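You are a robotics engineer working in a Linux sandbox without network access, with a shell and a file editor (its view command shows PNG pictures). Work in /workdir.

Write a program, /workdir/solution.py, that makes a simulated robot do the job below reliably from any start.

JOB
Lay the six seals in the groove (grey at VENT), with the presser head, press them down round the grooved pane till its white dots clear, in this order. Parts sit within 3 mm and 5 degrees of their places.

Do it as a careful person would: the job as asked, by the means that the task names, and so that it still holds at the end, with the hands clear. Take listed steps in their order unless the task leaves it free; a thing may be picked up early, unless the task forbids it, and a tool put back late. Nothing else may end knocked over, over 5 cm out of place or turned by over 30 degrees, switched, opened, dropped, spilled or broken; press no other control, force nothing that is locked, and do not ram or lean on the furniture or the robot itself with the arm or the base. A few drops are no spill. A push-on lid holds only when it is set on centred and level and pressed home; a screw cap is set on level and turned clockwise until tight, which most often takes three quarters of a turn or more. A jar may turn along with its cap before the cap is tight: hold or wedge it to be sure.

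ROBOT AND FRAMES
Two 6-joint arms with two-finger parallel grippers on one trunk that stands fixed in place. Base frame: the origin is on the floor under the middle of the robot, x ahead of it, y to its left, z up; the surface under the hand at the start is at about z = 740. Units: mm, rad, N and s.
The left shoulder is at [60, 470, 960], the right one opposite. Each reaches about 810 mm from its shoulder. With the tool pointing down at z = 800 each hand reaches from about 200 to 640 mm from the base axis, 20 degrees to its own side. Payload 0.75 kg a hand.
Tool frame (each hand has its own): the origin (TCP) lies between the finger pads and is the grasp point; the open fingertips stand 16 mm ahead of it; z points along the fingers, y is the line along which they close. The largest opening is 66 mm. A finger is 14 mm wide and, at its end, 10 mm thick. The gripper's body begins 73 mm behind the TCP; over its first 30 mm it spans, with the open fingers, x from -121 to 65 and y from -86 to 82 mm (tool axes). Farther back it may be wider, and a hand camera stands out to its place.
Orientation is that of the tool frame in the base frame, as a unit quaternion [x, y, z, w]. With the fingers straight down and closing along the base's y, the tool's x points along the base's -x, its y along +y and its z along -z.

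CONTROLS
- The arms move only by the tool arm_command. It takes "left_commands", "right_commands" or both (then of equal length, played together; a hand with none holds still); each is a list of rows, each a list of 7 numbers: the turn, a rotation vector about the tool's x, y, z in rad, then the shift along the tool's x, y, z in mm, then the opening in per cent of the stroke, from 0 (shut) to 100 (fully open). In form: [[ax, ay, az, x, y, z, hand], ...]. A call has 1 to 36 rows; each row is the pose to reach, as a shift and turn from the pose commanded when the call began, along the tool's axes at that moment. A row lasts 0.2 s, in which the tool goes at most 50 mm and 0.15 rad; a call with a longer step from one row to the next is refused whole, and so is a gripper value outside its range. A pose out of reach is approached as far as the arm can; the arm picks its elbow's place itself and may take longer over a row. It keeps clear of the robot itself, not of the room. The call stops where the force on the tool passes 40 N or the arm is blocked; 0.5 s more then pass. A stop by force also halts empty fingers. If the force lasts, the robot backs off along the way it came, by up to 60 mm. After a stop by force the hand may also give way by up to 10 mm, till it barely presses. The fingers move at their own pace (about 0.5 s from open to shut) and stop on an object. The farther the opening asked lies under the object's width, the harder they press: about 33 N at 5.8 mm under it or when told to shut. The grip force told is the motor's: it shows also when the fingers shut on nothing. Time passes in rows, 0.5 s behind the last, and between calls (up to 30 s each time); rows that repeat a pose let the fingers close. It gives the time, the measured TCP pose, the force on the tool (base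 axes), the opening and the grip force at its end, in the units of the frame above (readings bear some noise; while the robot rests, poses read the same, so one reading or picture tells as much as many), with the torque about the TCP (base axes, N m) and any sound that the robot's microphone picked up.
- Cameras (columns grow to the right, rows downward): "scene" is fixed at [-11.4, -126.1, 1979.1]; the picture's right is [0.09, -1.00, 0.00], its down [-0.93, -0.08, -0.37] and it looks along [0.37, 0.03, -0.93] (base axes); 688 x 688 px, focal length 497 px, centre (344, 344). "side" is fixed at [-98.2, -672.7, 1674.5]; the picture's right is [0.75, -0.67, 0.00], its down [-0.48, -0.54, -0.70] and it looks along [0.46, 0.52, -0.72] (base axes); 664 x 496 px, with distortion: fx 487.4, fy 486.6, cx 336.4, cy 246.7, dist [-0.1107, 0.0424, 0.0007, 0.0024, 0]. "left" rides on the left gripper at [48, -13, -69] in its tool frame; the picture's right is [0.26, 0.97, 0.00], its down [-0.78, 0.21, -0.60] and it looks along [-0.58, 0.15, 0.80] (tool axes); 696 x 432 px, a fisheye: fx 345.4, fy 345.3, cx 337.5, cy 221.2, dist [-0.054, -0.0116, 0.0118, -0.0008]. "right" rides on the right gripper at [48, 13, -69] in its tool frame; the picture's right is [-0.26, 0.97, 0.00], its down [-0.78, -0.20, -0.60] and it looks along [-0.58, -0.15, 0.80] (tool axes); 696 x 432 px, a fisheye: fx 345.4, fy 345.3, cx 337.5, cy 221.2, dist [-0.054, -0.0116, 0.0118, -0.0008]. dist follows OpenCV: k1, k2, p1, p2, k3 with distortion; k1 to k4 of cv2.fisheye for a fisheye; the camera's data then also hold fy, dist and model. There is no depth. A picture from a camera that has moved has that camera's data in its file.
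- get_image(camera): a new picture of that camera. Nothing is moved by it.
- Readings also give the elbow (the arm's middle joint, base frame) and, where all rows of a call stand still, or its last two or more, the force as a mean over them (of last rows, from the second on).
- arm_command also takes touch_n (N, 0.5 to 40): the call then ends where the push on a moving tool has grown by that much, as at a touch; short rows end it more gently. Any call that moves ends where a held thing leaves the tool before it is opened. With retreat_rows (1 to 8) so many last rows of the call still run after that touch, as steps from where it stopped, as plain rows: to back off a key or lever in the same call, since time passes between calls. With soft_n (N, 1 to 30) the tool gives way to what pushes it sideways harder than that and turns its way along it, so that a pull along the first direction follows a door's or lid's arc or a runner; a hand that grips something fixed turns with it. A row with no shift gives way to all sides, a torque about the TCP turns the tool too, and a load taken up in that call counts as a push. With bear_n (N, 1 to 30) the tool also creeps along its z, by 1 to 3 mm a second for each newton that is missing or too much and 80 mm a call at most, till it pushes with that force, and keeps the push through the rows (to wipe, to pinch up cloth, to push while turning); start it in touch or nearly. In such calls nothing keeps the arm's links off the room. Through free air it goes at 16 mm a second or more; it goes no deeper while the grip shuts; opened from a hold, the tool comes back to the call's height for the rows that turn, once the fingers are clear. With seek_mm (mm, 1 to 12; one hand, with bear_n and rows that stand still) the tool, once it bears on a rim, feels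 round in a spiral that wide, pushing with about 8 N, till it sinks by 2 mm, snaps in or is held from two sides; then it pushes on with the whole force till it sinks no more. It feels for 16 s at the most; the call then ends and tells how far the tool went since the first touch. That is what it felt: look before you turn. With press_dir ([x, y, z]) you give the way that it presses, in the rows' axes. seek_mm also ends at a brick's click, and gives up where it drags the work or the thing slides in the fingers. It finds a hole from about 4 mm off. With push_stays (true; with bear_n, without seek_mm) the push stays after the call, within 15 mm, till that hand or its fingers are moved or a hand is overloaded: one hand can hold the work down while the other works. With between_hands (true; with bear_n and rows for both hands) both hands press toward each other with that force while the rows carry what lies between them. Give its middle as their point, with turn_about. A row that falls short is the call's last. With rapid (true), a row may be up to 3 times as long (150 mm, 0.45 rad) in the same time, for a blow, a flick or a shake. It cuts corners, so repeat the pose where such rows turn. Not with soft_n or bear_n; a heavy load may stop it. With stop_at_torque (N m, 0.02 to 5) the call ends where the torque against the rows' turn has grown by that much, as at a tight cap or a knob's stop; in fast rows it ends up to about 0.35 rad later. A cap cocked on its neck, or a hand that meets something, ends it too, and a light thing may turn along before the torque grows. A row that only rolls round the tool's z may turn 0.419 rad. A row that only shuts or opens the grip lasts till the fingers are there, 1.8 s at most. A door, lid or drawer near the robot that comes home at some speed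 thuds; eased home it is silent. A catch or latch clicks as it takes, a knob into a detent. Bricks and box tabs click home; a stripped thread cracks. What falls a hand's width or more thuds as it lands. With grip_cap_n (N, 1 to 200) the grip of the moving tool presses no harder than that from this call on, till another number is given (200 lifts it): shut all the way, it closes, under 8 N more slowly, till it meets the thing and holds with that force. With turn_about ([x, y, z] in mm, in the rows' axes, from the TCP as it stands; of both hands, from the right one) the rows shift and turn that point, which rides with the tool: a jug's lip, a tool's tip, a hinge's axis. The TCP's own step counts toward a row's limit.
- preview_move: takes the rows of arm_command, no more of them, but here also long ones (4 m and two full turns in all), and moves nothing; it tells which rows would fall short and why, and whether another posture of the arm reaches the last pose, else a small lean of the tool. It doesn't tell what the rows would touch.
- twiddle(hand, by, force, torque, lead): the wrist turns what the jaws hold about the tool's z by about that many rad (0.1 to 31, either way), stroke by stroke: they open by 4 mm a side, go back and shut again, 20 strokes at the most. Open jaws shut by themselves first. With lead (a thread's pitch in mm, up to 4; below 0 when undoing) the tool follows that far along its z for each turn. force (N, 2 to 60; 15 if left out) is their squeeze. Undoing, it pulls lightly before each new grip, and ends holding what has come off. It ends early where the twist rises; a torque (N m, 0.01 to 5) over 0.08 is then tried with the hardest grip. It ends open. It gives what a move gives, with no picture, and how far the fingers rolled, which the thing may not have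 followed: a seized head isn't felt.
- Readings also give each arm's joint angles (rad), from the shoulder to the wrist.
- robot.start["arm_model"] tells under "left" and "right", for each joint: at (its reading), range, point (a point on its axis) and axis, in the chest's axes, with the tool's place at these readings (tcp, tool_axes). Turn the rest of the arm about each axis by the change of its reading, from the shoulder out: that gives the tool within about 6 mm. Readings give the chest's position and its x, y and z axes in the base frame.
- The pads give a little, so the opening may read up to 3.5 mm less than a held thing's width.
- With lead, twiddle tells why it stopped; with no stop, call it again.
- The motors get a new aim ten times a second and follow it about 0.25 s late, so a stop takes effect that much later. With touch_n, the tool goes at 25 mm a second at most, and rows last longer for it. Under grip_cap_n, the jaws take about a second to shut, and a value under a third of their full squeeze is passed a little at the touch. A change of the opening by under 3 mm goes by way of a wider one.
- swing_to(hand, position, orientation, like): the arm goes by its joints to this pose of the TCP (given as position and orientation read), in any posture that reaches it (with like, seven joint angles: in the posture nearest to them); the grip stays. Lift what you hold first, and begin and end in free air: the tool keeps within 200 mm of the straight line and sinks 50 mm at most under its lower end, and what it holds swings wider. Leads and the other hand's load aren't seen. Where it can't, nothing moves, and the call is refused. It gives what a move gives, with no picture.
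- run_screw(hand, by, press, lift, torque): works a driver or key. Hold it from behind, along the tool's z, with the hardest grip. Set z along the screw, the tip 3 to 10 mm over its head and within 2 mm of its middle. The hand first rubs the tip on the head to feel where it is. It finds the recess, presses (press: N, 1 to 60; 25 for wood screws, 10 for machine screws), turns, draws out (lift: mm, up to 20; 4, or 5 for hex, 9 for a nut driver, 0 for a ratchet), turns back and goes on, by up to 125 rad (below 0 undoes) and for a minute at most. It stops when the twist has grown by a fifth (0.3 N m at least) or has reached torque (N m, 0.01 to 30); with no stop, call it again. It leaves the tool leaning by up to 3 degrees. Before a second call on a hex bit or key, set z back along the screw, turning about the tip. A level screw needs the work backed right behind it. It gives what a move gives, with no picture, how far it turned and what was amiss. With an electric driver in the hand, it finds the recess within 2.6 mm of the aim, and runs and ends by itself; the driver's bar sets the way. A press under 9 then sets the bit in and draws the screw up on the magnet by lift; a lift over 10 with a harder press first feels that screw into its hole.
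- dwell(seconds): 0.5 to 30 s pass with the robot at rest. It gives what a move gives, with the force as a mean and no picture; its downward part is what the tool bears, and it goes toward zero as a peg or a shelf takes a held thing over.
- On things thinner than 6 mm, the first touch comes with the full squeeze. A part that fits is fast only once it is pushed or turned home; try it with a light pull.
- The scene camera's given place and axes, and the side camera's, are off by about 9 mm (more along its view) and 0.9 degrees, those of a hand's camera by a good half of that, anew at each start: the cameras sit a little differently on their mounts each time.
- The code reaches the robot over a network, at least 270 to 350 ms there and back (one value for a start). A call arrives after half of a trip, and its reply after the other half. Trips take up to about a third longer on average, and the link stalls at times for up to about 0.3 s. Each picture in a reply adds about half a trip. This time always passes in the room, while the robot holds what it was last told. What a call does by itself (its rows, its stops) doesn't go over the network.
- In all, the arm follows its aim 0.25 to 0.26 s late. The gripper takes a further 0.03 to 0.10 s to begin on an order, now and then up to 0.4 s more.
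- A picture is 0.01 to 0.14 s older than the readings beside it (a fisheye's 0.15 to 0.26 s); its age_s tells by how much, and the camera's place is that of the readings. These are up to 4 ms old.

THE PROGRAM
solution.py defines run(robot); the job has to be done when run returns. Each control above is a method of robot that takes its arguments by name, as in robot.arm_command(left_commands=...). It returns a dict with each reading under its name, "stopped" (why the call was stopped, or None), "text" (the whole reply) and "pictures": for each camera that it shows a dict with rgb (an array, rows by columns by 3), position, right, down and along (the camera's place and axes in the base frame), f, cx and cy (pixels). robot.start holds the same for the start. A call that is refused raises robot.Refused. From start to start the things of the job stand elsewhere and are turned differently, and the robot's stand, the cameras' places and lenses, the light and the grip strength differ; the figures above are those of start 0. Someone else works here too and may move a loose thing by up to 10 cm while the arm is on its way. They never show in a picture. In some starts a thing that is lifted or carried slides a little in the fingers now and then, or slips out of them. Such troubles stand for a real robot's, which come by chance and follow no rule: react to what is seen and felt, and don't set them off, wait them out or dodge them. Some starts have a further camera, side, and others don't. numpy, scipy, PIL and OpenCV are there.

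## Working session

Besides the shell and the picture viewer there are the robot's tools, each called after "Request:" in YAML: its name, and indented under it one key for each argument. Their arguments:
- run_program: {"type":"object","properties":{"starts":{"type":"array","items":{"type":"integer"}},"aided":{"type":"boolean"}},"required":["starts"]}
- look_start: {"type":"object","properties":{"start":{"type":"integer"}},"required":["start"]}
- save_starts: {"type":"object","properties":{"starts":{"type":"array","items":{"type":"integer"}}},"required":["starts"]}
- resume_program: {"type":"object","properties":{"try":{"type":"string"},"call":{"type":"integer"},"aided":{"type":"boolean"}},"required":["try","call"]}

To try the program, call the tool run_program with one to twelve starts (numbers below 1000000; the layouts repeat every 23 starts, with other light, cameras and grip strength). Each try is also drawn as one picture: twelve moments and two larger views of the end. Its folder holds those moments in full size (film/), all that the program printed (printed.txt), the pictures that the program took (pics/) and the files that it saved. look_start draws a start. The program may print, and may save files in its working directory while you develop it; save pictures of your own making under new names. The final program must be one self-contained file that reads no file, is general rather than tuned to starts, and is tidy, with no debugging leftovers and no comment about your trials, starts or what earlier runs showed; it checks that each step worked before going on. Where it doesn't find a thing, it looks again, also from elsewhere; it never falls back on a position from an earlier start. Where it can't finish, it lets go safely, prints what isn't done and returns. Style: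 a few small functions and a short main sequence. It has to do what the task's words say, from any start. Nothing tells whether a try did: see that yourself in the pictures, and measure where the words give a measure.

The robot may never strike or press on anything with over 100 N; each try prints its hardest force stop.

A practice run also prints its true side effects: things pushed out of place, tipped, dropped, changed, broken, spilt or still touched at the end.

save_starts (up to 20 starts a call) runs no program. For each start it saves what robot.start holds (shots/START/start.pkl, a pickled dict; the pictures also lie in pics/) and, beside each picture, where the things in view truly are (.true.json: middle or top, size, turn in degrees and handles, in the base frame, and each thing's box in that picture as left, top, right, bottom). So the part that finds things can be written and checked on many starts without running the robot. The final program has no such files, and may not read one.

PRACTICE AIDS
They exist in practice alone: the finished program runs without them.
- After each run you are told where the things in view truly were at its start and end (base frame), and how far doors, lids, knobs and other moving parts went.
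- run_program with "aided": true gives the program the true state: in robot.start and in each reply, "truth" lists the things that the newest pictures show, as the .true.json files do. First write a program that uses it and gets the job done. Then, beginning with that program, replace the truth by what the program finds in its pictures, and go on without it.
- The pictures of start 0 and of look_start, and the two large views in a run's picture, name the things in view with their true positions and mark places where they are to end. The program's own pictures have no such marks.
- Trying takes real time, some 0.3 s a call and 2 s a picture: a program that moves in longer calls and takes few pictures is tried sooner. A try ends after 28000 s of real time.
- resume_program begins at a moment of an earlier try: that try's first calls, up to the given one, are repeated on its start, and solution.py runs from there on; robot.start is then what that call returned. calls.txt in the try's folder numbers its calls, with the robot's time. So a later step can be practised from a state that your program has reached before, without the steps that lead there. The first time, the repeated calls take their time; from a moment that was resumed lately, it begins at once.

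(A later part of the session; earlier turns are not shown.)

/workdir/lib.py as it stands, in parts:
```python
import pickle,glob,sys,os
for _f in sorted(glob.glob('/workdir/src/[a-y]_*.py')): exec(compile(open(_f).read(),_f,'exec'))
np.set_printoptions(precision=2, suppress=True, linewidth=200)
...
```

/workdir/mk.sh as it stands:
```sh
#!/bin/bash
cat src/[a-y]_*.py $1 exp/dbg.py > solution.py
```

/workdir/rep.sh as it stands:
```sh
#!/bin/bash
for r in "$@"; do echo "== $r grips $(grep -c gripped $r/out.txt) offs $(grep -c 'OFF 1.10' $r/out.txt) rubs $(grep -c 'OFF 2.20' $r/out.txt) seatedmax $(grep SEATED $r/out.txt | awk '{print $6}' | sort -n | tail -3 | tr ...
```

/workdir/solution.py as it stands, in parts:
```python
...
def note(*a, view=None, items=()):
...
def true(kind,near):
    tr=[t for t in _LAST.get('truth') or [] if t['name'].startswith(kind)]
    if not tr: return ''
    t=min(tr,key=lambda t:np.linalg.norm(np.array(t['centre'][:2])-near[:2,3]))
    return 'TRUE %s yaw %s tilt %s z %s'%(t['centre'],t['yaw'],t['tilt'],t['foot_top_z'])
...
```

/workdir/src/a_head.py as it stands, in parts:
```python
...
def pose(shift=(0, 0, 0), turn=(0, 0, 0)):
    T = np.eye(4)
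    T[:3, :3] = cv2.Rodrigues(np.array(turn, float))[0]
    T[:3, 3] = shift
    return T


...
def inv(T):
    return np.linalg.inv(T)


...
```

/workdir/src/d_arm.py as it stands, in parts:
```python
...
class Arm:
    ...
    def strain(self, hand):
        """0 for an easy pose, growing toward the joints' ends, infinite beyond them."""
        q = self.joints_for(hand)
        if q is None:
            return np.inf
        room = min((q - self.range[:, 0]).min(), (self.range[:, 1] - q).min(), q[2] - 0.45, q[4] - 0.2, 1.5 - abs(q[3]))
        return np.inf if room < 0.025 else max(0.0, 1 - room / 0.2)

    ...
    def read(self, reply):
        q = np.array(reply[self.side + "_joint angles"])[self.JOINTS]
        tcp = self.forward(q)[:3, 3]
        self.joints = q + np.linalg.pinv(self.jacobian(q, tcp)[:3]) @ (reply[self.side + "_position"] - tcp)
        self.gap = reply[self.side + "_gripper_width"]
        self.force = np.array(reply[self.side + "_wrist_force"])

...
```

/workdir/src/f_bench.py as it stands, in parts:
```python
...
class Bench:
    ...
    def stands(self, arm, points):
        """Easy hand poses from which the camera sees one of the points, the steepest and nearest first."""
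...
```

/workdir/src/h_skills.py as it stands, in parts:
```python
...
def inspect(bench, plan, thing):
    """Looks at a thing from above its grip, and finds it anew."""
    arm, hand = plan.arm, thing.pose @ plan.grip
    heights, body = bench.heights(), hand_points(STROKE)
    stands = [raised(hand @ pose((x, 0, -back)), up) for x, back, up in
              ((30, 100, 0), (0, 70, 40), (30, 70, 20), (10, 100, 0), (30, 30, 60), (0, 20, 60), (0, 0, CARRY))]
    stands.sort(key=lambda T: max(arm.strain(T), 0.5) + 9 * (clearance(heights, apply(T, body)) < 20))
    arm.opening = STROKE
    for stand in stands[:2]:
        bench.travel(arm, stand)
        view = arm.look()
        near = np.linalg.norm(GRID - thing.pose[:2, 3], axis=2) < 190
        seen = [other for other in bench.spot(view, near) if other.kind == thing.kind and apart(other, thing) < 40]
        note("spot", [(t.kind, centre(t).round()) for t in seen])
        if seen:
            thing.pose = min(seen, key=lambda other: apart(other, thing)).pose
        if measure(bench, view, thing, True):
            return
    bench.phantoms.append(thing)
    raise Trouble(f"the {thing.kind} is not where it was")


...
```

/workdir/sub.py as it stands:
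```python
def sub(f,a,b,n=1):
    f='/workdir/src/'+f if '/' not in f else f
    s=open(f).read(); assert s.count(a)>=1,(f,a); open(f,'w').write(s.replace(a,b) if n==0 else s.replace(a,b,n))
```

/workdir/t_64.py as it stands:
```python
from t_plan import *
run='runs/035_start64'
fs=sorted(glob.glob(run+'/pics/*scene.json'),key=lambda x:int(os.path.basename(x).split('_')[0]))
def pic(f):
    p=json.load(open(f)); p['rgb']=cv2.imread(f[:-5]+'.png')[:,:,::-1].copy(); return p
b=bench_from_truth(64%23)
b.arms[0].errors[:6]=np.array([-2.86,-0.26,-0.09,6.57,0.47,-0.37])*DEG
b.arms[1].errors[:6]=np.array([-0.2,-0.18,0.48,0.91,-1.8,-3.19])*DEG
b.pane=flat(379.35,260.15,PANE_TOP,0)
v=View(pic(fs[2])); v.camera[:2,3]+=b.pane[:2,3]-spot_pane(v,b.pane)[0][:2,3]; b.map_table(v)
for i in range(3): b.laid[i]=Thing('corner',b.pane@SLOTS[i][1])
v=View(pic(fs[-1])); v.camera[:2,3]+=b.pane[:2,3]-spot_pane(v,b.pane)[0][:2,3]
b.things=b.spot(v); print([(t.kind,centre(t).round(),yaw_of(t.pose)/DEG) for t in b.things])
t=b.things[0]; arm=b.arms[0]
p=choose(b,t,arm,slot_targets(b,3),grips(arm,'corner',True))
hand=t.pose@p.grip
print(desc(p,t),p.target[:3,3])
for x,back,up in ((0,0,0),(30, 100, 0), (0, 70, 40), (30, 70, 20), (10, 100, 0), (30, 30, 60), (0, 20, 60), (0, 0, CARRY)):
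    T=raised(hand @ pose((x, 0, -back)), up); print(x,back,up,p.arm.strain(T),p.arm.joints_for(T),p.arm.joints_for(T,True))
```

```bash
cd /workdir; sed -i 's/bench_from_truth(64%23)/bench_from_truth(64)/' t_64.py; python3 t_64.py
```

```text
[('corner', array([465.,  57., 740.]), np.float64(168.0)), ('vent', array([249., 609., 740.]), np.float64(64.0)), ('straight', array([ 351., -135.,  740.]), np.float64(116.00000000000001)), ('presser', array([627., -75., 740.]), np.float64(0.0))]
l c0.0 x0 lean0 gap36 [309.85 135.65 766.  ]
0 0 0 0.1121430466152209 [ 0.83  1.04  0.87 -0.11  1.23 -2.57] [ 0.83  1.04  0.87 -0.12  1.23 -2.57]
30 100 0 inf None None
0 70 40 0.0 [ 0.83  0.91  0.75 -0.11  1.48 -2.57] [ 0.83  0.91  0.75 -0.12  1.47 -2.57]
30 70 20 inf [ 0.8   1.16  0.33 -0.11  1.65 -2.6 ] [ 0.8   1.16  0.33 -0.12  1.65 -2.6 ]
10 100 0 0.0 [ 0.82  0.97  0.67 -0.11  1.5  -2.58] [ 0.82  0.97  0.67 -0.12  1.5  -2.58]
30 30 60 inf [ 0.8   1.16  0.33 -0.11  1.65 -2.6 ] [ 0.8   1.16  0.33 -0.12  1.65 -2.6 ]
0 20 60 0.0 [ 0.83  0.94  0.81 -0.11  1.4  -2.57] [ 0.83  0.93  0.81 -0.12  1.39 -2.57]
0 0 68.0 0.0 [ 0.83  0.95  0.83 -0.11  1.37 -2.57] [ 0.83  0.95  0.83 -0.12  1.37 -2.57]
```

```bash
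cd /workdir; grep fingers runs/035_start64/out.txt | head -2; python3 - <<'E'
s=open('t_64.py').read()
s=s.replace("t=b.things[0]; arm=b.arms[0]","t=b.things[0]; arm=b.arms[0]\nimport re\nl=[l for l in open(run+'/out.txt') if 'fingers' in l][0]\nd=np.array(re.search(r'\\[(.*)\\]',l).group(1).split(),float)\narm.mount=inv(pose(d[:3],d[3:]))@arm.told_mount")
open('t_64.py','w').write(s)
E
python3 t_64.py
```

```text
#19 t53  fingers 1.00 [ 6.45 -7.   -7.24 -0.    0.    0.01]
#19 t53  fingers 0.88 [ 6.45 -7.   -7.17 -0.    0.    0.01]
[('corner', array([465.,  57., 740.]), np.float64(168.0)), ('vent', array([249., 609., 740.]), np.float64(64.0)), ('straight', array([ 351., -135.,  740.]), np.float64(116.00000000000001)), ('presser', array([627., -75., 740.]), np.float64(0.0))]
l c2.1 x19 lean-12 gap26 [309.85 135.65 766.  ]
0 0 0 0.5598962063044235 [ 0.79  1.13  0.7   0.04  1.45 -2.35] [ 0.79  1.13  0.7   0.04  1.45 -2.35]
30 100 0 inf None None
0 70 40 inf None None
30 70 20 inf None None
10 100 0 inf None None
30 30 60 inf None None
0 20 60 0.342927527358845 [ 0.79  1.06  0.58  0.04  1.64 -2.32] [ 0.79  1.06  0.58  0.04  1.64 -2.32]
0 0 68.0 0.11080059708296308 [ 0.79  1.04  0.65  0.04  1.59 -2.33] [ 0.79  1.04  0.65  0.04  1.59 -2.33]
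```

```bash
cd /workdir; python3 - <<'E'
from sub import sub
sub('h_skills.py','''    for stand in stands[:2]:
''','''    for stand in [T for T in stands if arm.strain(T) < np.inf][:2]:
''')
E
./mk.sh exp/none.py
```

```text
(no output)
```

Request:
run_program:
  starts: [64,76,77,78,79,80,81,82,83,84,85,86]
  aided: true

```text
start 64: the program ran to its end; ended at 928 s after 458 calls; force stops 0; side effects: none; picture: runs/040_start64/film.png
truly, at the start (base frame, mm): corner seal middle [463.0, 51.0, 748.0], turned -7.0 degrees; corner seal middle [524.0, 537.0, 748.0], turned 131.0 degrees; corner seal middle [387.0, 481.0, 748.0], turned -113.0 degrees; corner seal middle [327.0, 23.0, 748.0], turned 125.0 degrees; straight seal middle [354.0, -138.0, 748.0], turned 117.0 degrees; vent seal middle [247.0, 610.0, 748.0], turned -114.0 degrees; presser head middle [626.0, -73.0, 769.0], turned -50.0 degrees; grooved pane middle [378.0, 260.0, 766.0], turned -90.0 degrees
truly, at the end (base frame, mm): corner seal middle [321.0, 146.0, 774.0], turned 135.0 degrees; corner seal middle [320.0, 373.0, 774.0], turned 45.0 degrees; corner seal middle [436.0, 373.0, 774.0], turned -45.0 degrees; corner seal middle [436.0, 146.0, 774.0], turned -135.0 degrees; straight seal middle [468.0, 259.0, 774.0], turned 90.0 degrees; vent seal middle [288.0, 260.0, 774.0], turned 90.0 degrees; presser head middle [626.0, -70.0, 769.0], turned -46.0 degrees; grooved pane middle [378.0, 260.0, 766.0], turned -90.0 degrees
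Trouble in seal_pane: stopped in row 10 (left hand): the held thing left the tool; the commanded pose is now the measured one
Trouble in seal_pane: stopped in row 7 (left hand): the held thing left the tool; the commanded pose is now the measured one

start 76: the program ran to its end; ended at 904 s after 454 calls; force stops 0; side effects: none; picture: runs/040_start76/film.png
truly, at the start (base frame, mm): corner seal middle [462.0, -63.0, 748.0], turned -174.0 degrees; corner seal middle [599.0, 453.0, 748.0], turned -169.0 degrees; corner seal middle [452.0, 380.0, 748.0], turned 179.0 degrees; corner seal middle [333.0, 28.0, 748.0], turned -115.0 degrees; straight seal middle [389.0, -135.0, 748.0], turned -42.0 degrees; vent seal middle [386.0, 491.0, 748.0], turned -171.0 degrees; presser head middle [641.0, -105.0, 769.0], turned -143.0 degrees; grooved pane middle [449.0, 189.0, 766.0], turned -90.0 degrees
truly, at the end (base frame, mm): corner seal middle [391.0, 302.0, 774.0], turned 45.0 degrees; corner seal middle [507.0, 302.0, 774.0], turned -46.0 degrees; corner seal middle [390.0, 76.0, 774.0], turned 135.0 degrees; corner seal middle [507.0, 76.0, 774.0], turned -135.0 degrees; straight seal middle [539.0, 190.0, 774.0], turned -90.0 degrees; vent seal middle [359.0, 190.0, 774.0], turned 90.0 degrees; presser head middle [641.0, -103.0, 769.0], turned -141.0 degrees; grooved pane middle [449.0, 189.0, 766.0], turned -90.0 degrees
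Trouble in seal_pane: the corner has slipped out

start 77: the program ran to its end; ended at 835 s after 411 calls; force stops 0; side effects: none; picture: runs/040_start77/film.png
truly, at the start (base frame, mm): corner seal middle [539.0, -15.0, 748.0], turned -178.0 degrees; corner seal middle [614.0, 610.0, 748.0], turned 122.0 degrees; corner seal middle [366.0, 469.0, 748.0], turned 27.0 degrees; corner seal middle [374.0, 51.0, 748.0], turned 144.0 degrees; straight seal middle [425.0, -99.0, 748.0], turned 5.0 degrees; vent seal middle [374.0, 625.0, 748.0], turned -147.0 degrees; presser head middle [602.0, -143.0, 769.0], turned 165.0 degrees; grooved pane middle [449.0, 260.0, 766.0], turned -90.0 degrees
truly, at the end (base frame, mm): corner seal middle [390.0, 147.0, 774.0], turned 134.0 degrees; corner seal middle [506.0, 373.0, 774.0], turned -45.0 degrees; corner seal middle [391.0, 373.0, 774.0], turned 45.0 degrees; corner seal middle [507.0, 147.0, 774.0], turned -135.0 degrees; straight seal middle [538.0, 259.0, 774.0], turned 90.0 degrees; vent seal middle [359.0, 260.0, 774.0], turned 90.0 degrees; presser head middle [604.0, -140.0, 769.0], turned 163.0 degrees; grooved pane middle [449.0, 260.0, 766.0], turned -90.0 degrees

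start 78: the program ran to its end; ended at 827 s after 412 calls; force stops 0; side effects: none; picture: runs/040_start78/film.png
truly, at the start (base frame, mm): corner seal middle [550.0, 81.0, 748.0], turned 97.0 degrees; corner seal middle [561.0, 551.0, 748.0], turned 54.0 degrees; corner seal middle [348.0, 457.0, 748.0], turned 168.0 degrees; corner seal middle [344.0, 102.0, 748.0], turned -13.0 degrees; straight seal middle [343.0, -60.0, 748.0], turned 73.0 degrees; vent seal middle [399.0, 609.0, 748.0], turned 145.0 degrees; presser head middle [569.0, -100.0, 769.0], turned -110.0 degrees; grooved pane middle [449.0, 260.0, 766.0], turned -90.0 degrees
truly, at the end (base frame, mm): corner seal middle [390.0, 373.0, 774.0], turned 46.0 degrees; corner seal middle [507.0, 373.0, 774.0], turned -46.0 degrees; corner seal middle [507.0, 146.0, 774.0], turned -135.0 degrees; corner seal middle [391.0, 146.0, 774.0], turned 135.0 degrees; straight seal middle [539.0, 259.0, 774.0], turned 90.0 degrees; vent seal middle [359.0, 260.0, 774.0], turned -90.0 degrees; presser head middle [570.0, -97.0, 769.0], turned -113.0 degrees; grooved pane middle [449.0, 260.0, 766.0], turned -90.0 degrees
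Trouble in seal_pane: the corner is not where it was

start 79: the program ran to its end; ended at 1400 s after 676 calls; force stops 0; side effects: none; picture: runs/040_start79/film.png
truly, at the start (base frame, mm): corner seal middle [555.0, 6.0, 748.0], turned -70.0 degrees; corner seal middle [607.0, 440.0, 748.0], turned 113.0 degrees; corner seal middle [415.0, 381.0, 748.0], turned -13.0 degrees; corner seal middle [411.0, -40.0, 748.0], turned 168.0 degrees; straight seal middle [364.0, -124.0, 748.0], turned -8.0 degrees; vent seal middle [359.0, 541.0, 748.0], turned 30.0 degrees; presser head middle [655.0, -111.0, 769.0], turned 142.0 degrees; grooved pane middle [449.0, 189.0, 766.0], turned -90.0 degrees
truly, at the end (base frame, mm): corner seal middle [506.0, 76.0, 774.0], turned -135.0 degrees; corner seal middle [506.0, 303.0, 774.0], turned -45.0 degrees; corner seal middle [390.0, 302.0, 774.0], turned 45.0 degrees; corner seal middle [391.0, 76.0, 774.0], turned 135.0 degrees; straight seal middle [539.0, 189.0, 774.0], turned -90.0 degrees; vent seal middle [359.0, 189.0, 774.0], turned -90.0 degrees; presser head middle [657.0, -109.0, 769.0], turned 142.0 degrees; grooved pane middle [449.0, 189.0, 766.0], turned -90.0 degrees
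Trouble in seal_pane: stopped in row 7 (left hand): the held thing left the tool; the commanded pose is now the measured one
Trouble in seal_pane: stopped in row 7 (left hand): the held thing left the tool; the commanded pose is now the measured one

start 80: the program ran to its end; ended at 867 s after 429 calls; force stops 0; side effects: none; picture: runs/040_start80/film.png
truly, at the start (base frame, mm): corner seal middle [427.0, 47.0, 748.0], turned -124.0 degrees; corner seal middle [516.0, 595.0, 748.0], turned 138.0 degrees; corner seal middle [327.0, 550.0, 748.0], turned 0.0 degrees; corner seal middle [342.0, 115.0, 748.0], turned -166.0 degrees; straight seal middle [303.0, -103.0, 748.0], turned 95.0 degrees; vent seal middle [420.0, 588.0, 748.0], turned 141.0 degrees; presser head middle [552.0, -87.0, 769.0], turned -143.0 degrees; grooved pane middle [378.0, 331.0, 766.0], turned -90.0 degrees; seal leaflet middle [722.0, 314.0, 873.0], turned -93.0 degrees
truly, at the end (base frame, mm): corner seal middle [319.0, 218.0, 774.0], turned 134.0 degrees; corner seal middle [320.0, 444.0, 774.0], turned 45.0 degrees; corner seal middle [436.0, 218.0, 774.0], turned -135.0 degrees; corner seal middle [437.0, 444.0, 774.0], turned -46.0 degrees; straight seal middle [468.0, 330.0, 774.0], turned 90.0 degrees; vent seal middle [288.0, 331.0, 774.0], turned -90.0 degrees; presser head middle [554.0, -86.0, 769.0], turned -135.0 degrees; grooved pane middle [378.0, 331.0, 766.0], turned -90.0 degrees
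Trouble in seal_pane: the presser has slid in the fingers

start 81: the program ran to its end; ended at 831 s after 402 calls; force stops 0; side effects: none; picture: runs/040_start81/film.png
truly, at the start (base frame, mm): corner seal middle [512.0, -13.0, 748.0], turned 163.0 degrees; corner seal middle [566.0, 477.0, 748.0], turned 52.0 degrees; corner seal middle [368.0, 376.0, 748.0], turned 163.0 degrees; corner seal middle [330.0, 45.0, 748.0], turned -80.0 degrees; straight seal middle [386.0, -146.0, 748.0], turned 10.0 degrees; vent seal middle [337.0, 503.0, 748.0], turned -149.0 degrees; presser head middle [586.0, -131.0, 769.0], turned -56.0 degrees; grooved pane middle [449.0, 189.0, 766.0], turned -90.0 degrees
truly, at the end (base frame, mm): corner seal middle [391.0, 76.0, 774.0], turned 135.0 degrees; corner seal middle [507.0, 302.0, 774.0], turned -46.0 degrees; corner seal middle [390.0, 302.0, 774.0], turned 45.0 degrees; corner seal middle [507.0, 76.0, 774.0], turned -135.0 degrees; straight seal middle [539.0, 189.0, 774.0], turned 90.0 degrees; vent seal middle [359.0, 189.0, 774.0], turned 90.0 degrees; presser head middle [589.0, -130.0, 769.0], turned -57.0 degrees; grooved pane middle [449.0, 189.0, 766.0], turned -90.0 degrees
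Trouble in seal_pane: the vent is not where it was

start 82: the program ran to its end; ended at 823 s after 410 calls; force stops 0; side effects: none; picture: runs/040_start82/film.png
truly, at the start (base frame, mm): corner seal middle [418.0, 16.0, 748.0], turned 129.0 degrees; corner seal middle [452.0, 600.0, 748.0], turned 143.0 degrees; corner seal middle [395.0, 515.0, 748.0], turned -14.0 degrees; corner seal middle [252.0, 106.0, 748.0], turned -76.0 degrees; straight seal middle [309.0, -144.0, 748.0], turned -160.0 degrees; vent seal middle [265.0, 660.0, 748.0], turned -63.0 degrees; presser head middle [584.0, -47.0, 769.0], turned -169.0 degrees; grooved pane middle [378.0, 260.0, 766.0], turned -90.0 degrees; seal leaflet middle [727.0, 260.0, 873.0], turned -90.0 degrees
truly, at the end (base frame, mm): corner seal middle [436.0, 373.0, 774.0], turned -45.0 degrees; corner seal middle [436.0, 147.0, 774.0], turned -135.0 degrees; corner seal middle [320.0, 373.0, 774.0], turned 45.0 degrees; corner seal middle [320.0, 147.0, 774.0], turned 135.0 degrees; straight seal middle [468.0, 259.0, 774.0], turned -90.0 degrees; vent seal middle [288.0, 260.0, 774.0], turned 90.0 degrees; presser head middle [582.0, -46.0, 769.0], turned -169.0 degrees; grooved pane middle [378.0, 260.0, 766.0], turned -90.0 degrees

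start 83: the program ran to its end; ended at 978 s after 476 calls; force stops 0; side effects: none; picture: runs/040_start83/film.png
truly, at the start (base frame, mm): corner seal middle [526.0, 65.0, 748.0], turned -21.0 degrees; corner seal middle [499.0, 647.0, 748.0], turned 158.0 degrees; corner seal middle [444.0, 507.0, 748.0], turned -26.0 degrees; corner seal middle [354.0, 121.0, 748.0], turned 55.0 degrees; straight seal middle [368.0, -118.0, 748.0], turned 45.0 degrees; vent seal middle [367.0, 634.0, 748.0], turned 116.0 degrees; presser head middle [473.0, -44.0, 769.0], turned 119.0 degrees; grooved pane middle [449.0, 331.0, 766.0], turned -90.0 degrees
truly, at the end (base frame, mm): corner seal middle [390.0, 443.0, 774.0], turned 45.0 degrees; corner seal middle [507.0, 218.0, 774.0], turned -134.0 degrees; corner seal middle [391.0, 217.0, 774.0], turned 135.0 degrees; corner seal middle [507.0, 444.0, 774.0], turned -45.0 degrees; straight seal middle [539.0, 332.0, 774.0], turned 90.0 degrees; vent seal middle [359.0, 331.0, 774.0], turned -90.0 degrees; presser head middle [474.0, -39.0, 769.0], turned 117.0 degrees; grooved pane middle [449.0, 331.0, 766.0], turned -90.0 degrees
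Trouble in seal_pane: the straight is not where it was
Trouble in seal_pane: the presser has slid in the fingers

start 84: the program ran to its end; ended at 791 s after 379 calls; force stops 0; side effects: none; picture: runs/040_start84/film.png
truly, at the start (base frame, mm): corner seal middle [472.0, 92.0, 748.0], turned 96.0 degrees; corner seal middle [472.0, 574.0, 748.0], turned 82.0 degrees; corner seal middle [253.0, 483.0, 748.0], turned -162.0 degrees; corner seal middle [289.0, 4.0, 748.0], turned -179.0 degrees; straight seal middle [331.0, -46.0, 748.0], turned -9.0 degrees; vent seal middle [243.0, 678.0, 748.0], turned -171.0 degrees; presser head middle [603.0, -82.0, 769.0], turned -17.0 degrees; grooved pane middle [343.0, 295.0, 766.0], turned -90.0 degrees; seal leaflet middle [691.0, 295.0, 873.0], turned -90.0 degrees
truly, at the end (base frame, mm): corner seal middle [401.0, 183.0, 774.0], turned -135.0 degrees; corner seal middle [401.0, 408.0, 774.0], turned -45.0 degrees; corner seal middle [285.0, 182.0, 774.0], turned 135.0 degrees; corner seal middle [285.0, 408.0, 774.0], turned 45.0 degrees; straight seal middle [433.0, 296.0, 774.0], turned -90.0 degrees; vent seal middle [252.0, 296.0, 774.0], turned 90.0 degrees; presser head middle [605.0, -79.0, 769.0], turned -25.0 degrees; grooved pane middle [343.0, 295.0, 766.0], turned -90.0 degrees
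Trouble in seal_pane: the corner is not where it was

start 85: the program ran to its end; ended at 957 s after 456 calls; force stops 0; side effects: none; picture: runs/040_start85/film.png
truly, at the start (base frame, mm): corner seal middle [541.0, -10.0, 748.0], turned -171.0 degrees; corner seal middle [444.0, 419.0, 748.0], turned -173.0 degrees; corner seal middle [324.0, 481.0, 748.0], turned 53.0 degrees; corner seal middle [282.0, 80.0, 748.0], turned 98.0 degrees; straight seal middle [337.0, -56.0, 748.0], turned -10.0 degrees; vent seal middle [296.0, 654.0, 748.0], turned -142.0 degrees; presser head middle [570.0, -165.0, 769.0], turned 81.0 degrees; grooved pane middle [413.0, 225.0, 766.0], turned -90.0 degrees; seal leaflet middle [762.0, 225.0, 873.0], turned -90.0 degrees
truly, at the end (base frame, mm): corner seal middle [356.0, 111.0, 774.0], turned 135.0 degrees; corner seal middle [355.0, 338.0, 774.0], turned 45.0 degrees; corner seal middle [471.0, 338.0, 774.0], turned -45.0 degrees; corner seal middle [472.0, 111.0, 774.0], turned -135.0 degrees; straight seal middle [504.0, 224.0, 774.0], turned -90.0 degrees; vent seal middle [324.0, 225.0, 774.0], turned 90.0 degrees; presser head middle [571.0, -165.0, 769.0], turned 79.0 degrees; grooved pane middle [413.0, 225.0, 766.0], turned -90.0 degrees
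Trouble in seal_pane: the corner is not where it was
Trouble in seal_pane: a corner seal has come out of the groove

start 86: the program ran to its end; ended at 981 s after 461 calls; force stops 0; side effects: none; picture: runs/040_start86/film.png
truly, at the start (base frame, mm): corner seal middle [564.0, -28.0, 748.0], turned 156.0 degrees; corner seal middle [588.0, 453.0, 748.0], turned -45.0 degrees; corner seal middle [410.0, 399.0, 748.0], turned -111.0 degrees; corner seal middle [331.0, -7.0, 748.0], turned 131.0 degrees; straight seal middle [403.0, -138.0, 748.0], turned -22.0 degrees; vent seal middle [401.0, 594.0, 748.0], turned 61.0 degrees; presser head middle [655.0, -128.0, 769.0], turned 78.0 degrees; grooved pane middle [449.0, 189.0, 766.0], turned -90.0 degrees
truly, at the end (base frame, mm): corner seal middle [391.0, 76.0, 774.0], turned 135.0 degrees; corner seal middle [391.0, 303.0, 774.0], turned 45.0 degrees; corner seal middle [507.0, 303.0, 774.0], turned -45.0 degrees; corner seal middle [507.0, 76.0, 774.0], turned -135.0 degrees; straight seal middle [538.0, 189.0, 774.0], turned -90.0 degrees; vent seal middle [358.0, 189.0, 774.0], turned -90.0 degrees; presser head middle [655.0, -125.0, 769.0], turned 77.0 degrees; grooved pane middle [449.0, 189.0, 766.0], turned -90.0 degrees
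Trouble in seal_pane: the corner has slid in the fingers
Trouble in return_presser: the presser can't be made out in the fingers
```

```bash
cd /workdir; ./rep.sh runs/040_*; grep -h ODD runs/040_*/out.txt | cut -c1-250 | head; grep -E "===|PLAN|TROUBLE|SEATED|OFFERED" runs/040_start79/out.txt | cut -c1-150 | head -90
```

```text
== runs/040_start64 grips 11 offs 8 rubs 6 seatedmax 0.61 0.62 0.62  gripz -3.96 4.1 
#102 t204  TROUBLE stopped in row 10 (left hand): the held thing left the tool; the commanded pose is now the measured one ['seal_
#304 t612  TROUBLE stopped in row 7 (left hand): the held thing left the tool; the commanded pose is now the measured one ['seal_p
== runs/040_start76 grips 13 offs 6 rubs 3 seatedmax 0.58 0.59 0.62  gripz -2.37 2.23 
#139 t277  TROUBLE the corner has slipped out ['seal_pane', 'lay_seals', 'lay_seal', 'lay', 'move', '_spy_drive', 'drive', 'play']
== runs/040_start77 grips 11 offs 6 rubs 4 seatedmax 0.45 0.58 0.63  gripz -1.22 2.02 
== runs/040_start78 grips 10 offs 7 rubs 2 seatedmax 3.60 3.65 5.72  gripz -1.93 1.78 
#150 t296  TROUBLE the corner is not where it was ['seal_pane', 'lay_seals', 'lay_seal', 'fetch', 'take']
== runs/040_start79 grips 21 offs 12 rubs 9 seatedmax 4.94 5.09 5.34  gripz -2.02 2.47 
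#75 t172  TROUBLE stopped in row 7 (left hand): the held thing left the tool; the commanded pose is now the measured one ['seal_pa
#257 t530  TROUBLE stopped in row 7 (left hand): the held thing left the tool; the commanded pose is now the measured one ['seal_p
== runs/040_start80 grips 11 offs 7 rubs 5 seatedmax 3.01 3.02 4.30  gripz -0.58 2.92 
#307 t609  TROUBLE the presser has slid in the fingers ['seal_pane', 'press_seals', 'press', 'measure_held', 'measure_held']
== runs/040_start81 grips 10 offs 6 rubs 2 seatedmax 0.49 0.55 1.36  gripz -0.23 1.85 
#200 t407  TROUBLE the vent is not where it was ['seal_pane', 'lay_seals', 'lay_seal', 'fetch', 'take']
== runs/040_start82 grips 10 offs 7 rubs 3 seatedmax 0.65 0.67 0.68  gripz -1.79 1.96 
== runs/040_start83 grips 11 offs 7 rubs 4 seatedmax 1.03 2.04 6.89  gripz -1.27 3.37 
#195 t391  TROUBLE the straight is not where it was ['seal_pane', 'lay_seals', 'lay_seal', 'fetch', 'take']
#321 t655  TROUBLE the presser has slid in the fingers ['seal_pane', 'press_seals', 'press', 'measure_held', 'measure_held']
== runs/040_start84 grips 9 offs 6 rubs 2 seatedmax 1.55 1.63 1.68  gripz -1.11 2.06 
#36 t94  TROUBLE the corner is not where it was ['seal_pane', 'lay_seals', 'lay_seal', 'fetch', 'take']
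== runs/040_start85 grips 12 offs 7 rubs 3 seatedmax 2.49 2.59 2.70  gripz -1.38 2.22 
#144 t319  TROUBLE the corner is not where it was ['seal_pane', 'lay_seals', 'lay_seal', 'fetch', 'take']
#236 t497  TROUBLE a corner seal has come out of the groove ['seal_pane', 'lay_seals']
== runs/040_start86 grips 13 offs 6 rubs 1 seatedmax 0.47 0.60 0.60  gripz -5.58 0.77 
#152 t331  TROUBLE the corner has slid in the fingers ['seal_pane', 'lay_seals', 'lay_seal', 'lay', 'sight', 'measure_held', 'meas
#427 t909  TROUBLE the presser can't be made out in the fingers ['return_presser', 'fetch', 'take', 'measure_held', 'measure_held'
#102 t204  ODD ['stopped in row 10 (left hand): the held thing left the tool; the commanded pose is now the measured one'] {'stopped': 'stopped in row 10 (left hand): the held thing left the tool; the commanded pose is now the measured one', 't': 203
#304 t612  ODD ['stopped in row 7 (left hand): the held thing left the tool; the commanded pose is now the measured one'] {'stopped': 'stopped in row 7 (left hand): the held thing left the tool; the commanded pose is now the measured one', 't': 612.3
#138 t274  ODD ['stopped in row 2 (left hand): the held thing left the tool; the commanded pose is now the measured one'] {'stopped': 'stopped in row 2 (left hand): the held thing left the tool; the commanded pose is now the measured one', 't': 274.4
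#75 t172  ODD ['stopped in row 7 (left hand): the held thing left the tool; the commanded pose is now the measured one'] {'stopped': 'stopped in row 7 (left hand): the held thing left the tool; the commanded pose is now the measured one', 't': 172.3,
#257 t530  ODD ['stopped in row 7 (left hand): the held thing left the tool; the commanded pose is now the measured one'] {'stopped': 'stopped in row 7 (left hand): the held thing left the tool; the commanded pose is now the measured one', 't': 529.8
#33 t85  === SLOT 0
#36 t98  PLAN corner left 0.00 [-0.  0. 22.] lean 0.00 36.00 [513. 314. 766.]
#64 t149 [v20] SEATED 0 0.34 [0.04 0.1  0.34] TRUE [506.0, 303.0, 774.0] yaw -45.0 tilt 0 z [766.0, 781.0]
#64 t149  === SLOT 1
#66 t158  PLAN corner left 1.76 [-26.   5.  23.] lean 24.00 36.00 [514.  65. 766.]
#75 t172  TROUBLE stopped in row 7 (left hand): the held thing left the tool; the commanded pose is now the measured one ['seal_pane', 'lay_seals', 'l
#81 t188  === SLOT 1
#84 t199  PLAN corner left 2.69 [30.  6. 23.] lean 24.00 36.00 [514.  65. 766.]
#114 t248 [v31] SEATED 1 0.37 [0.37 0.01 0.17] TRUE [506.0, 76.0, 774.0] yaw -135.0 tilt 0 z [766.0, 781.0]
#114 t248  === SLOT 2
#116 t254  PLAN corner left 0.82 [16.  2. 22.] lean 0.00 36.00 [374. 313. 766.]
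#139 t299 [v41] SEATED 2 0.18 [0.17 0.08 0.18] TRUE [390.0, 302.0, 774.0] yaw 45.0 tilt 0 z [766.0, 781.0]
#139 t299  === SLOT 3
#144 t317  PLAN corner right 3.00 [-0.  0. 22.] lean 0.00 36.00 [312.   3. 740.]
#169 t371  PLAN corner left 0.00 [-0.  0. 22.] lean 0.00 36.00 [375.  64. 766.]
#194 t414 [v54] SEATED 3 3.08 [3.08 1.22 1.18] TRUE [389.0, 78.0, 775.0] yaw -48.0 tilt 176 z [764.0, 786.0]
#196 t417 [v56] SEATED 3 2.73 [2.73 1.48 2.05] TRUE [389.0, 78.0, 775.0] yaw -48.0 tilt 176 z [764.0, 786.0]
#198 t421 [v58] SEATED 3 2.86 [2.86 1.13 0.92] TRUE [389.0, 78.0, 775.0] yaw -48.0 tilt 176 z [764.0, 786.0]
#200 t426  PLAN corner left 0.00 [-0.  0. 22.] lean 0.00 36.00 [376.  63. 766.]
#226 t468 [v68] SEATED 3 4.65 [4.65 2.67 1.1 ] TRUE [389.0, 76.0, 776.0] yaw -45.0 tilt 178 z [765.0, 786.0]
#228 t471 [v70] SEATED 3 4.93 [4.93 3.38 2.36] TRUE [389.0, 76.0, 776.0] yaw -45.0 tilt 178 z [765.0, 786.0]
#230 t475 [v72] SEATED 3 4.88 [4.88 2.64 1.06] TRUE [389.0, 76.0, 776.0] yaw -45.0 tilt 178 z [765.0, 786.0]
#232 t480  PLAN corner left 3.00 [-0.  0. 22.] lean 0.00 36.00 [354.   3. 740.]
#250 t517  PLAN corner left 0.00 [26.  5. 22.] lean 30.00 36.00 [354.   3. 740.]
#257 t530  TROUBLE stopped in row 7 (left hand): the held thing left the tool; the commanded pose is now the measured one ['seal_pane', 'lay_seals', '
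#263 t544  === SLOT 3
#266 t555  PLAN corner left 0.00 [-0.  0. 22.] lean 0.00 36.00 [375.  64. 766.]
#301 t619 [v91] SEATED 3 4.54 [4.54 2.41 1.27] TRUE [389.0, 76.0, 776.0] yaw -45.0 tilt 178 z [765.0, 786.0]
#303 t622 [v93] SEATED 3 4.88 [4.88 3.16 2.63] TRUE [389.0, 76.0, 776.0] yaw -45.0 tilt 178 z [765.0, 786.0]
#305 t626 [v95] SEATED 3 4.67 [4.67 2.51 1.17] TRUE [389.0, 76.0, 776.0] yaw -45.0 tilt 178 z [765.0, 786.0]
#307 t631  PLAN corner left 0.00 [-0.  0. 22.] lean 0.00 36.00 [376.  63. 766.]
#340 t688 [v107] SEATED 3 4.94 [4.94 3.6  2.87] TRUE [389.0, 76.0, 776.0] yaw -45.0 tilt 178 z [766.0, 786.0]
#342 t691 [v109] SEATED 3 5.34 [5.34 4.77 4.9 ] TRUE [389.0, 76.0, 776.0] yaw -45.0 tilt 178 z [766.0, 786.0]
#344 t695 [v111] SEATED 3 5.09 [5.09 3.52 2.62] TRUE [389.0, 76.0, 776.0] yaw -45.0 tilt 178 z [766.0, 786.0]
#346 t700  PLAN corner left 3.00 [-0.  0. 22.] lean 0.00 36.00 [354. -18. 740.]
#364 t737  PLAN corner left 0.00 [26.  5. 22.] lean 30.00 36.00 [354. -18. 740.]
#379 t772 [v121] OFFERED [ 326.96   19.77 1002.45]
#405 t837  PLAN corner left 0.00 [-0.  0. 22.] lean 0.00 36.00 [375.  64. 766.]
#428 t876 [v131] SEATED 3 0.24 [0.04 0.1  0.24] TRUE [391.0, 76.0, 774.0] yaw 135.0 tilt 0 z [766.0, 781.0]
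#428 t876  === SLOT 4
#433 t895  PLAN straight right 3.13 [-0.  0. 22.] lean 0.00 36.00 [291.   3. 740.]
#453 t940  PLAN straight left 0.13 [-8.  0. 22.] lean 0.00 36.00 [534. 189. 766.]
#480 t985 [v144] SEATED 4 0.31 [0.27 0.27 0.31] TRUE [539.0, 189.0, 774.0] yaw -90.0 tilt 0 z [766.0, 781.0]
#480 t985  === SLOT 5
#482 t990  PLAN vent left 0.13 [-8.  0. 22.] lean 0.00 36.00 [354. 189. 766.]
#503 t1028 [v153] SEATED 5 0.15 [0.08 0.15 0.15] TRUE [359.0, 189.0, 774.0] yaw -90.0 tilt 0 z [766.0, 781.0]
#506 t1038 [v155] SEATED 0 0.27 [0.01 0.07 0.27] TRUE [506.0, 303.0, 774.0] yaw -45.0 tilt 0 z [766.0, 781.0]
#508 t1043 [v157] SEATED 1 0.30 [0.28 0.1  0.3 ] TRUE [506.0, 76.0, 774.0] yaw -135.0 tilt 0 z [766.0, 781.0]
#511 t1052 [v159] SEATED 2 0.22 [0.07 0.01 0.22] TRUE [390.0, 302.0, 774.0] yaw 45.0 tilt 0 z [766.0, 781.0]
#514 t1062 [v161] SEATED 3 0.25 [0.02 0.07 0.25] TRUE [391.0, 76.0, 774.0] yaw 135.0 tilt 0 z [766.0, 781.0]
#517 t1071 [v163] SEATED 4 0.38 [0.32 0.32 0.38] TRUE [539.0, 189.0, 774.0] yaw -90.0 tilt 0 z [766.0, 781.0]
#520 t1080 [v165] SEATED 5 0.20 [0.2  0.18 0.18] TRUE [359.0, 189.0, 774.0] yaw -90.0 tilt 0 z [766.0, 781.0]
#520 t1080  === PRESS {0, 1, 2, 3, 4, 5}
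#525 t1098  PLAN presser right 3.75 [-8. -5. 34.] lean 36.00 47.00 [312.   3. 740.]
#546 t1146  PLAN presser left 0.24 [-3.  0. 32.] lean 9.00 47.00 [529.  88. 782.]
#651 t1344  === RETURN
#657 t1364  PLAN presser right 1.01 [-8. -5. 34.] lean 36.00 47.00 [ 652. -111.  738.]
```

```bash
cd /workdir; grep -E "===|PLAN|TROUBLE|SEATED|OFF" runs/040_start85/out.txt | cut -c1-170 | head -60; grep -B12 -A12 "presser can't be made" runs/040_start86/out.txt | cut -c1-210
```

```text
#33 t82  === SLOT 0
#36 t97  PLAN corner left 0.63 [-7.  0. 23.] lean 24.00 36.00 [487. 353. 766.]
#57 t134  OFF 1.10 [[0.5, 0.1, -0.4], [0.4, -0.3, -0.2], [0.1, -0.6, -0.4]] [-6.  2.  5.]
#62 t145 [v21] SEATED 0 0.15 [0.15 0.1  0.02] TRUE [471.0, 338.0, 774.0] yaw -44.0 tilt 0 z [766.0, 781.0]
#62 t145  === SLOT 1
#64 t151  PLAN corner left 1.00 [-14.   1.  23.] lean 24.00 36.00 [488. 104. 766.]
#85 t185  OFF 1.10 [[0.2, 0.5, -0.9], [0.3, -0.0, -1.0], [0.1, -0.5, -0.7]] [-10.  12.   4.]
#90 t196 [v31] SEATED 1 0.44 [0.44 0.23 0.09] TRUE [472.0, 112.0, 774.0] yaw -134.0 tilt 0 z [766.0, 781.0]
#90 t196  === SLOT 2
#92 t201  PLAN corner left 2.42 [31.  7. 22.] lean 0.00 26.00 [348. 353. 766.]
#111 t237  OFF 1.10 [[0.1, -0.3, 2.0], [-0.1, -0.2, 2.0], [-0.2, -0.0, 1.7]] [-5.  2. 16.]
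#112 t242  OFF 2.20 [[-0.2, 0.2, -2.9], [-0.3, -0.2, -2.8], [-0.5, -0.4, -3.0]] [-3.  4.  9.]
#118 t256 [v41] SEATED 2 0.20 [0.2  0.14 0.19] TRUE [356.0, 338.0, 774.0] yaw 45.0 tilt 0 z [766.0, 781.0]
#118 t256  === SLOT 3
#122 t272  PLAN corner right 4.44 [-9.  0. 22.] lean 35.00 36.00 [333.   3. 740.]
#142 t316  PLAN corner left 0.88 [ 2. -0. 23.] lean 24.00 36.00 [349. 104. 766.]
#144 t319  TROUBLE the corner is not where it was ['seal_pane', 'lay_seals', 'lay_seal', 'fetch', 'take']
#150 t334  === SLOT 3
#153 t345  PLAN corner left 0.88 [ 2. -0. 23.] lean 24.00 36.00 [349. 104. 766.]
#174 t375  OFF 1.10 [[0.1, 1.2, 1.5], [0.8, 0.7, 1.5], [1.0, -0.2, 0.7]] [-6.  6.  8.]
#175 t381  OFF 2.20 [[1.8, 0.9, -2.1], [2.3, 0.1, -1.8], [1.9, -0.8, -1.7]] [-1. -1.  9.]
#181 t392 [v56] SEATED 3 0.46 [0.07 0.22 0.46] TRUE [356.0, 111.0, 774.0] yaw 135.0 tilt 0 z [766.0, 781.0]
#181 t392  === SLOT 4
#184 t400  PLAN straight left 0.84 [19. -0. 23.] lean 12.00 36.00 [508. 229. 766.]
#201 t427  OFF 1.10 [[-0.3, 0.0, -0.5], [-0.3, -0.1, -0.0], [-0.3, -0.2, 0.4]] [2. 1. 4.]
#206 t437 [v65] SEATED 4 0.59 [0.33 0.47 0.59] TRUE [503.0, 224.0, 774.0] yaw -90.0 tilt 0 z [766.0, 781.0]
#206 t437  === SLOT 5
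#208 t442  PLAN vent left 0.83 [-20.   0.  22.] lean 0.00 36.00 [328. 228. 766.]
#224 t469  OFF 1.10 [[0.1, 0.4, 0.6], [0.1, 0.3, 0.4], [0.1, 0.2, 0.3]] [ 0. -2.  4.]
#229 t480 [v74] SEATED 5 0.16 [0.06 0.12 0.16] TRUE [324.0, 225.0, 774.0] yaw 90.0 tilt 0 z [766.0, 781.0]
#232 t490 [v76] SEATED 0 2.49 [2.49 0.59 0.59] TRUE [473.0, 337.0, 775.0] yaw -46.0 tilt 4 z [765.0, 786.0]
#234 t493 [v78] SEATED 0 2.70 [2.7  0.8  1.03] TRUE [473.0, 337.0, 775.0] yaw -46.0 tilt 4 z [765.0, 786.0]
#236 t497 [v80] SEATED 0 2.59 [2.59 0.71 0.71] TRUE [473.0, 337.0, 775.0] yaw -46.0 tilt 4 z [765.0, 786.0]
#236 t497  TROUBLE a corner seal has come out of the groove ['seal_pane', 'lay_seals']
#242 t515  PLAN corner left 0.00 [-0.  0. 22.] lean 0.00 36.00 [543. 381. 740.]
#259 t550  === SLOT 0
#261 t552  PLAN corner left 0.63 [-7.  0. 23.] lean 24.00 36.00 [487. 353. 766.]
#279 t583  OFF 1.10 [[0.8, 0.3, 1.4], [0.6, -0.6, 1.3], [-0.1, -1.1, 1.2]] [1. 0. 7.]
#280 t589  OFF 2.20 [[0.7, -0.8, -1.1], [0.2, -0.7, -1.3], [-0.3, -0.2, -1.8]] [-13.   5.   6.]
#285 t598 [v94] SEATED 0 0.36 [0.13 0.18 0.36] TRUE [471.0, 338.0, 774.0] yaw -45.0 tilt 0 z [766.0, 781.0]
#287 t600 [v96] SEATED 0 0.37 [0.3  0.23 0.37] TRUE [471.0, 338.0, 774.0] yaw -45.0 tilt 0 z [766.0, 781.0]
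#289 t605 [v98] SEATED 1 0.61 [0.61 0.41 0.28] TRUE [472.0, 111.0, 774.0] yaw -135.0 tilt 0 z [766.0, 781.0]
#292 t614 [v100] SEATED 2 0.36 [0.36 0.21 0.12] TRUE [355.0, 338.0, 774.0] yaw 45.0 tilt 0 z [766.0, 781.0]
#295 t625 [v102] SEATED 3 0.66 [0.29 0.36 0.66] TRUE [356.0, 111.0, 774.0] yaw 135.0 tilt 0 z [766.0, 781.0]
#298 t633 [v104] SEATED 4 0.66 [0.66 0.59 0.58] TRUE [504.0, 224.0, 774.0] yaw -90.0 tilt 0 z [766.0, 781.0]
#301 t643 [v106] SEATED 5 0.26 [0.11 0.16 0.26] TRUE [324.0, 225.0, 774.0] yaw 90.0 tilt 0 z [766.0, 781.0]
#301 t643  === PRESS {0, 1, 2, 3, 4, 5}
#306 t660  PLAN presser right 3.12 [-2. -1. 32.] lean 9.00 47.00 [291.   3. 740.]
#328 t707  PLAN presser left 0.00 [-0.  0. 30.] lean 0.00 47.00 [504. 128. 782.]
#432 t904  === RETURN
#438 t922  PLAN presser right 0.24 [-2. -1. 32.] lean 9.00 47.00 [ 577. -161.  739.]
#417 t894  PLAN presser right 1.00 [-8. -5. 34.] lean 36.00 47.00 [ 661. -130.  741.]
#418 t896     drive r [326.  -1. 822.] bow 0 err [-1.1  1.   3.6] [ 0.3 -0.3  0.2] way [ -70  209 -120  -56  -90   23] dq [ 4 -8  3 -9  1  7] lag [ -5  13 -11  12  -5 -10] F [-4 -9  3] w 66.00
#419 t896 [v129] measure presser 0.78 54 [-0.92 -0.68  0.24  0.   -0.    0.  ] [334.79   1.72 739.27] TRUE [329.0, 4.0, 769.0] yaw 77.0 tilt 0 z [740.0, 798.0]
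#420 t899     drive r [327.  -2. 802.] bow 0.00 err [0.8 1.1 2.5] [ 0.2 -0.2  0.2] way [ -1  46  10 -82 -33  95] dq [-1 -4 -2  0 -1 -4] lag [-2 13  3  9 -4 -2] F [0 4 4] w 47.00
#421 t900     drive r [326.  -5. 797.] bow 0.00 err [ 0.  -1.7 -2.1] [-0.3  0.2 -0.4] way [1 4 2 0 1 4] dq [ 0  3 -1  9  6 -3] lag [ 3  8  3  3 -3 -2] F [-1 -6  2] w 47.00
#422 t902     drive r [327.  -1. 775.] bow 0.00 err [0.4 1.8 1.5] [0.3 0.  0.2] way [   0   57   -3 -109  -36  114] dq [-1 -1 -4  4 -4 -7] lag [ 1 11 -5 -1 -4  4] F [-3 -8  5] w 47.00
#423 t904     drive r [327.  -2. 774.] bow 0.00 err [0.8 1.3 0.7] [ 0.3 -0.2  0.1] way [ 1  1  4 -4  4  7] dq [ -1   1  -2 -11  -4   9] lag [ 4 10  6 13  5 -8] F [2 4 3] w 47.00
#424 t905     drive r [326.  -3. 773.] bow 0.00 err [-0.7 -1.5 -0.8] [-0.4  0.2 -0. ] way [0 0 0 0 0 0] dq [  0  -1   1  15   4 -16] lag [  1 -13  -2  -3  -5   8] F [-2 -5 -2] w 47.00
#425 t906  gripped 31.10 [0.44 0.53 0.52]
#426 t909     drive r [326.  -3. 841.] bow 0.00 err [-0.7 -0.4 -0.9] [-0.1  0.1 -0.3] way [   0 -152   -7  246   94 -277] dq [ 2  2 -1  2  5  3] lag [ -1 -38  -5  12  -2 -15] F [-1 -1 -9] w 31.10
#427 t909 [v130] held 0.39 26 [ 1.44  0.1   0.25 -0.02  2.32  0.21]
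#427 t909 [v131] held 0.60 43 [ 1.81 -0.53  5.86 -0.02  0.2   0.44]
#427 t909  TROUBLE the presser can't be made out in the fingers ['return_presser', 'fetch', 'take', 'measure_held', 'measure_held']
#428 t914     drive r [325.  -3. 882.] bow 0.00 err [-1.3 -0.3 -0.1] [-0.2  0.2  0.1] way [   0  -77  -29  113   76 -134] dq [ 1 -1  0  9  3 -9] lag [ -1 -36  -6   4  -3  -4] F [-1 -1 -9] w 31.10
#429 t915     drive r [326.  -2. 882.] bow 0 err [-1.   0.6 -0.3] [0.1 0.1 0.1] way [ -3   1   2 -12 -10   6] dq [ 1  0  0  3 -2 -1] lag [-4 10  5  0 -6  1] F [0 2 2] w 31.10
#430 t915 [v132] held 0.45 30 [ 2.35  0.2  -1.36 -0.07 -5.75  0.49]
#431 t918     drive r [330.  -1. 783.] bow 0.00 err [ 0.2 -0.1  0.2] [ 0.2 -0.2 -0. ] way [ -29  220  -43   -4 -109   31] dq [  0  -1   4 -10  -4  11] lag [ -3  11 -10  11  -3 -11] F [ -6 -10   3] w 31.10
#432 t921     drive r [334.   3. 782.] bow 0.00 err [3.5 4.3 9.6] [ 0.8 -0.9  0. ] way [  0  24  -5 -17 -12  19] dq [  0 -12  -9 -11   5   5] lag [  0  22   2  18 -10 -12] F [-3 -8 11] w 31.10
#433 t922     drive r [334.   4. 782.] bow 0.00 err [0.  0.3 0.3] [-0.   0.1  0.1] way [0 0 0 0 0 0] dq [ 0  0 -2  6  1 -7] lag [  0 -13   0   5  -3  -4] F [ 2  4 -4] w 31.10
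#435 t926     drive r [333.   5. 837.] bow 0.00 err [-0.2  1.2  4.4] [ 0.3 -0.3  0.4] way [   0 -104  -10  121   89 -141] dq [ 1 -8  1  0 -1 -6] lag [ -2 -29  -8  13   3  -8] F [ 0 -1 -7] w 44.00
#435 t926  === RETURN
#437 t934     drive r [ 226. -708.  982.] bow 0 err [ 3.2  1.7 -7.9] [ 2.  -0.9  0.6] way [-2136  -763   409   616   741 -1081] dq [ -9  22   6  33  -6 -29] lag [  6 -35  -2 -20   8  15] F [ 6 -8  0] w 44.00
#438 t934  survey [('presser', [339.0, 9.0, 740.0])] {}
#440 t944     drive r [292.  -2. 882.] bow 0 err [ 1.3  2.4 11.1] [ 1.1 -1.1 -0.1] way [2288  672 -396 -795 -485 1552] dq [  3 -17  -2 -19   5  14] lag [ 4 10 -8  1 -7  3] F [ -3 -11   2] w 66.20
#441 t944  spot [('presser', array([336.,   6., 740.]))]
```

```bash
cd /workdir; cat > final.py <<'E'
import glob,re,ast
parts=[open(f).read().strip('\n') for f in sorted(glob.glob('src/[a-y]_*.py'))]
s='\n\n\n'.join(parts)+'\n'
s=re.sub(r'^ *note\(.*\)\n','',s,flags=re.M)
s=re.sub(r'\n{4,}','\n\n\n',s)
assert 'note(' not in s and 'true(' not in s
ast.parse(s)
open('solution.py','w').write(s)
L=s.split('\n'); print(len(L),'lines; longest',max(map(len,L)),'; over 120:',sum(len(l)>120 for l in L))
names=re.findall(r'[A-Za-z_][A-Za-z_0-9]*',s)
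import collections; c=collections.Counter(names)
tree=ast.parse(s)
for n in ast.walk(tree):
    if isinstance(n,(ast.FunctionDef,ast.ClassDef)) and c[n.name]<2: print('unused',n.name)
    if isinstance(n,ast.FunctionDef):
        st={x.id for x in ast.walk(n) if isinstance(x,ast.Name) and isinstance(x.ctx,ast.Store)}|{a.arg for a in n.args.args}
        ld={x.id for x in ast.walk(n) if isinstance(x,ast.Name) and isinstance(x.ctx,ast.Load)}
        if st-ld-{'_','self'}: print('unused local',n.name,st-ld-{'_'})
for n in tree.body:
    if isinstance(n,ast.Assign):
        for x in ast.walk(n.targets[0]):
            if isinstance(x,ast.Name) and c[x.id]<2: print('unused const',x.id)
E
python3 final.py; awk 'length>120 {print FILENAME": "FNR": "length}' solution.py | wc -l; awk 'length>120' solution.py
```

```text
1611 lines; longest 135 ; over 120: 15
unused local pane_outline {'eye'}
unused local fit_pane {'count'}
unused run
unused local solve_errors {'r'}
15
              for rise in (0, 5, 10, 15, 20, 25, 30, 36, 42, 50, 65) for x in (-1, 0, 1) for y in (0, 1) for side in (1, -1)]
        q[1] += angle_about(side, upper, UP) + np.arccos(reach[2] / c) - np.arccos((a * a + c * c - b * b) / (2 * a * c))
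        position, orientation, joints = (reply[f"{self.side}_{key}"] for key in ("position", "orientation", "joint angles"))
            self.sag = np.clip(self.sag + np.sign(short) * np.interp(np.abs(short), [0, 0.005, 0.03], [0, 0.002, 0.025]), -0.06, 0.06)
            fingers, share, _ = best_fit(view, starts, finger_outline(self.gap), [4] * 3 + [0.01] * 3, (14, 10, 7, 5, 3, 1.5, 1))
    pane, share, count = fit(view, guess, lambda eye: PANE_OUTLINE, [shift] * 3 + [turn] * 3, reaches, inv(guess) @ view.camera)
        for point, far, heading, lean in itertools.product(points, (190, 260, 330), np.arange(12) * 30, (0, 15, 30, 45)):
    for s, heading, lean in itertools.product(np.arange(6 - half, half - 5, 4), (0, np.pi), np.array([0, 12, 24, 35, -12, -24]) * DEG):
    """Plans the next move that brings a thing toward one of the targets, where arm is to set it down with one of these grips."""
    found, share, count = fit_loose(view, thing, starts, [6, 6, *lying, spin], (7, 5, 3, 2, 1.5) if wide else (4, 3, 2, 1))
    tools = [place @ station(arm.load.kind, along) @ flat(0, across, 0, yaw) @ inv(place) @ tool for along, across, yaw in ways]
            strain += giver.strain(back(air @ give, 70)) + sum(taker.strain(back(air @ receive, far)) for far in (0, 70))
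    return min((pose(middle + shift, turn) for shift in ([270, 0, -30], [270, 0, 40], [210, 0, -10]) for turn in turns), key=cost)
    """How far a seal's top lies off its level, for each third of it. A bare groove or a wrong shade counts as far off."""
    foot, top = (colour_at(view, STATIONS[kind][:, :3, 3] + z * UP, place) / glass_colour(view, pane, index)[1] for z in (5, 15))
```

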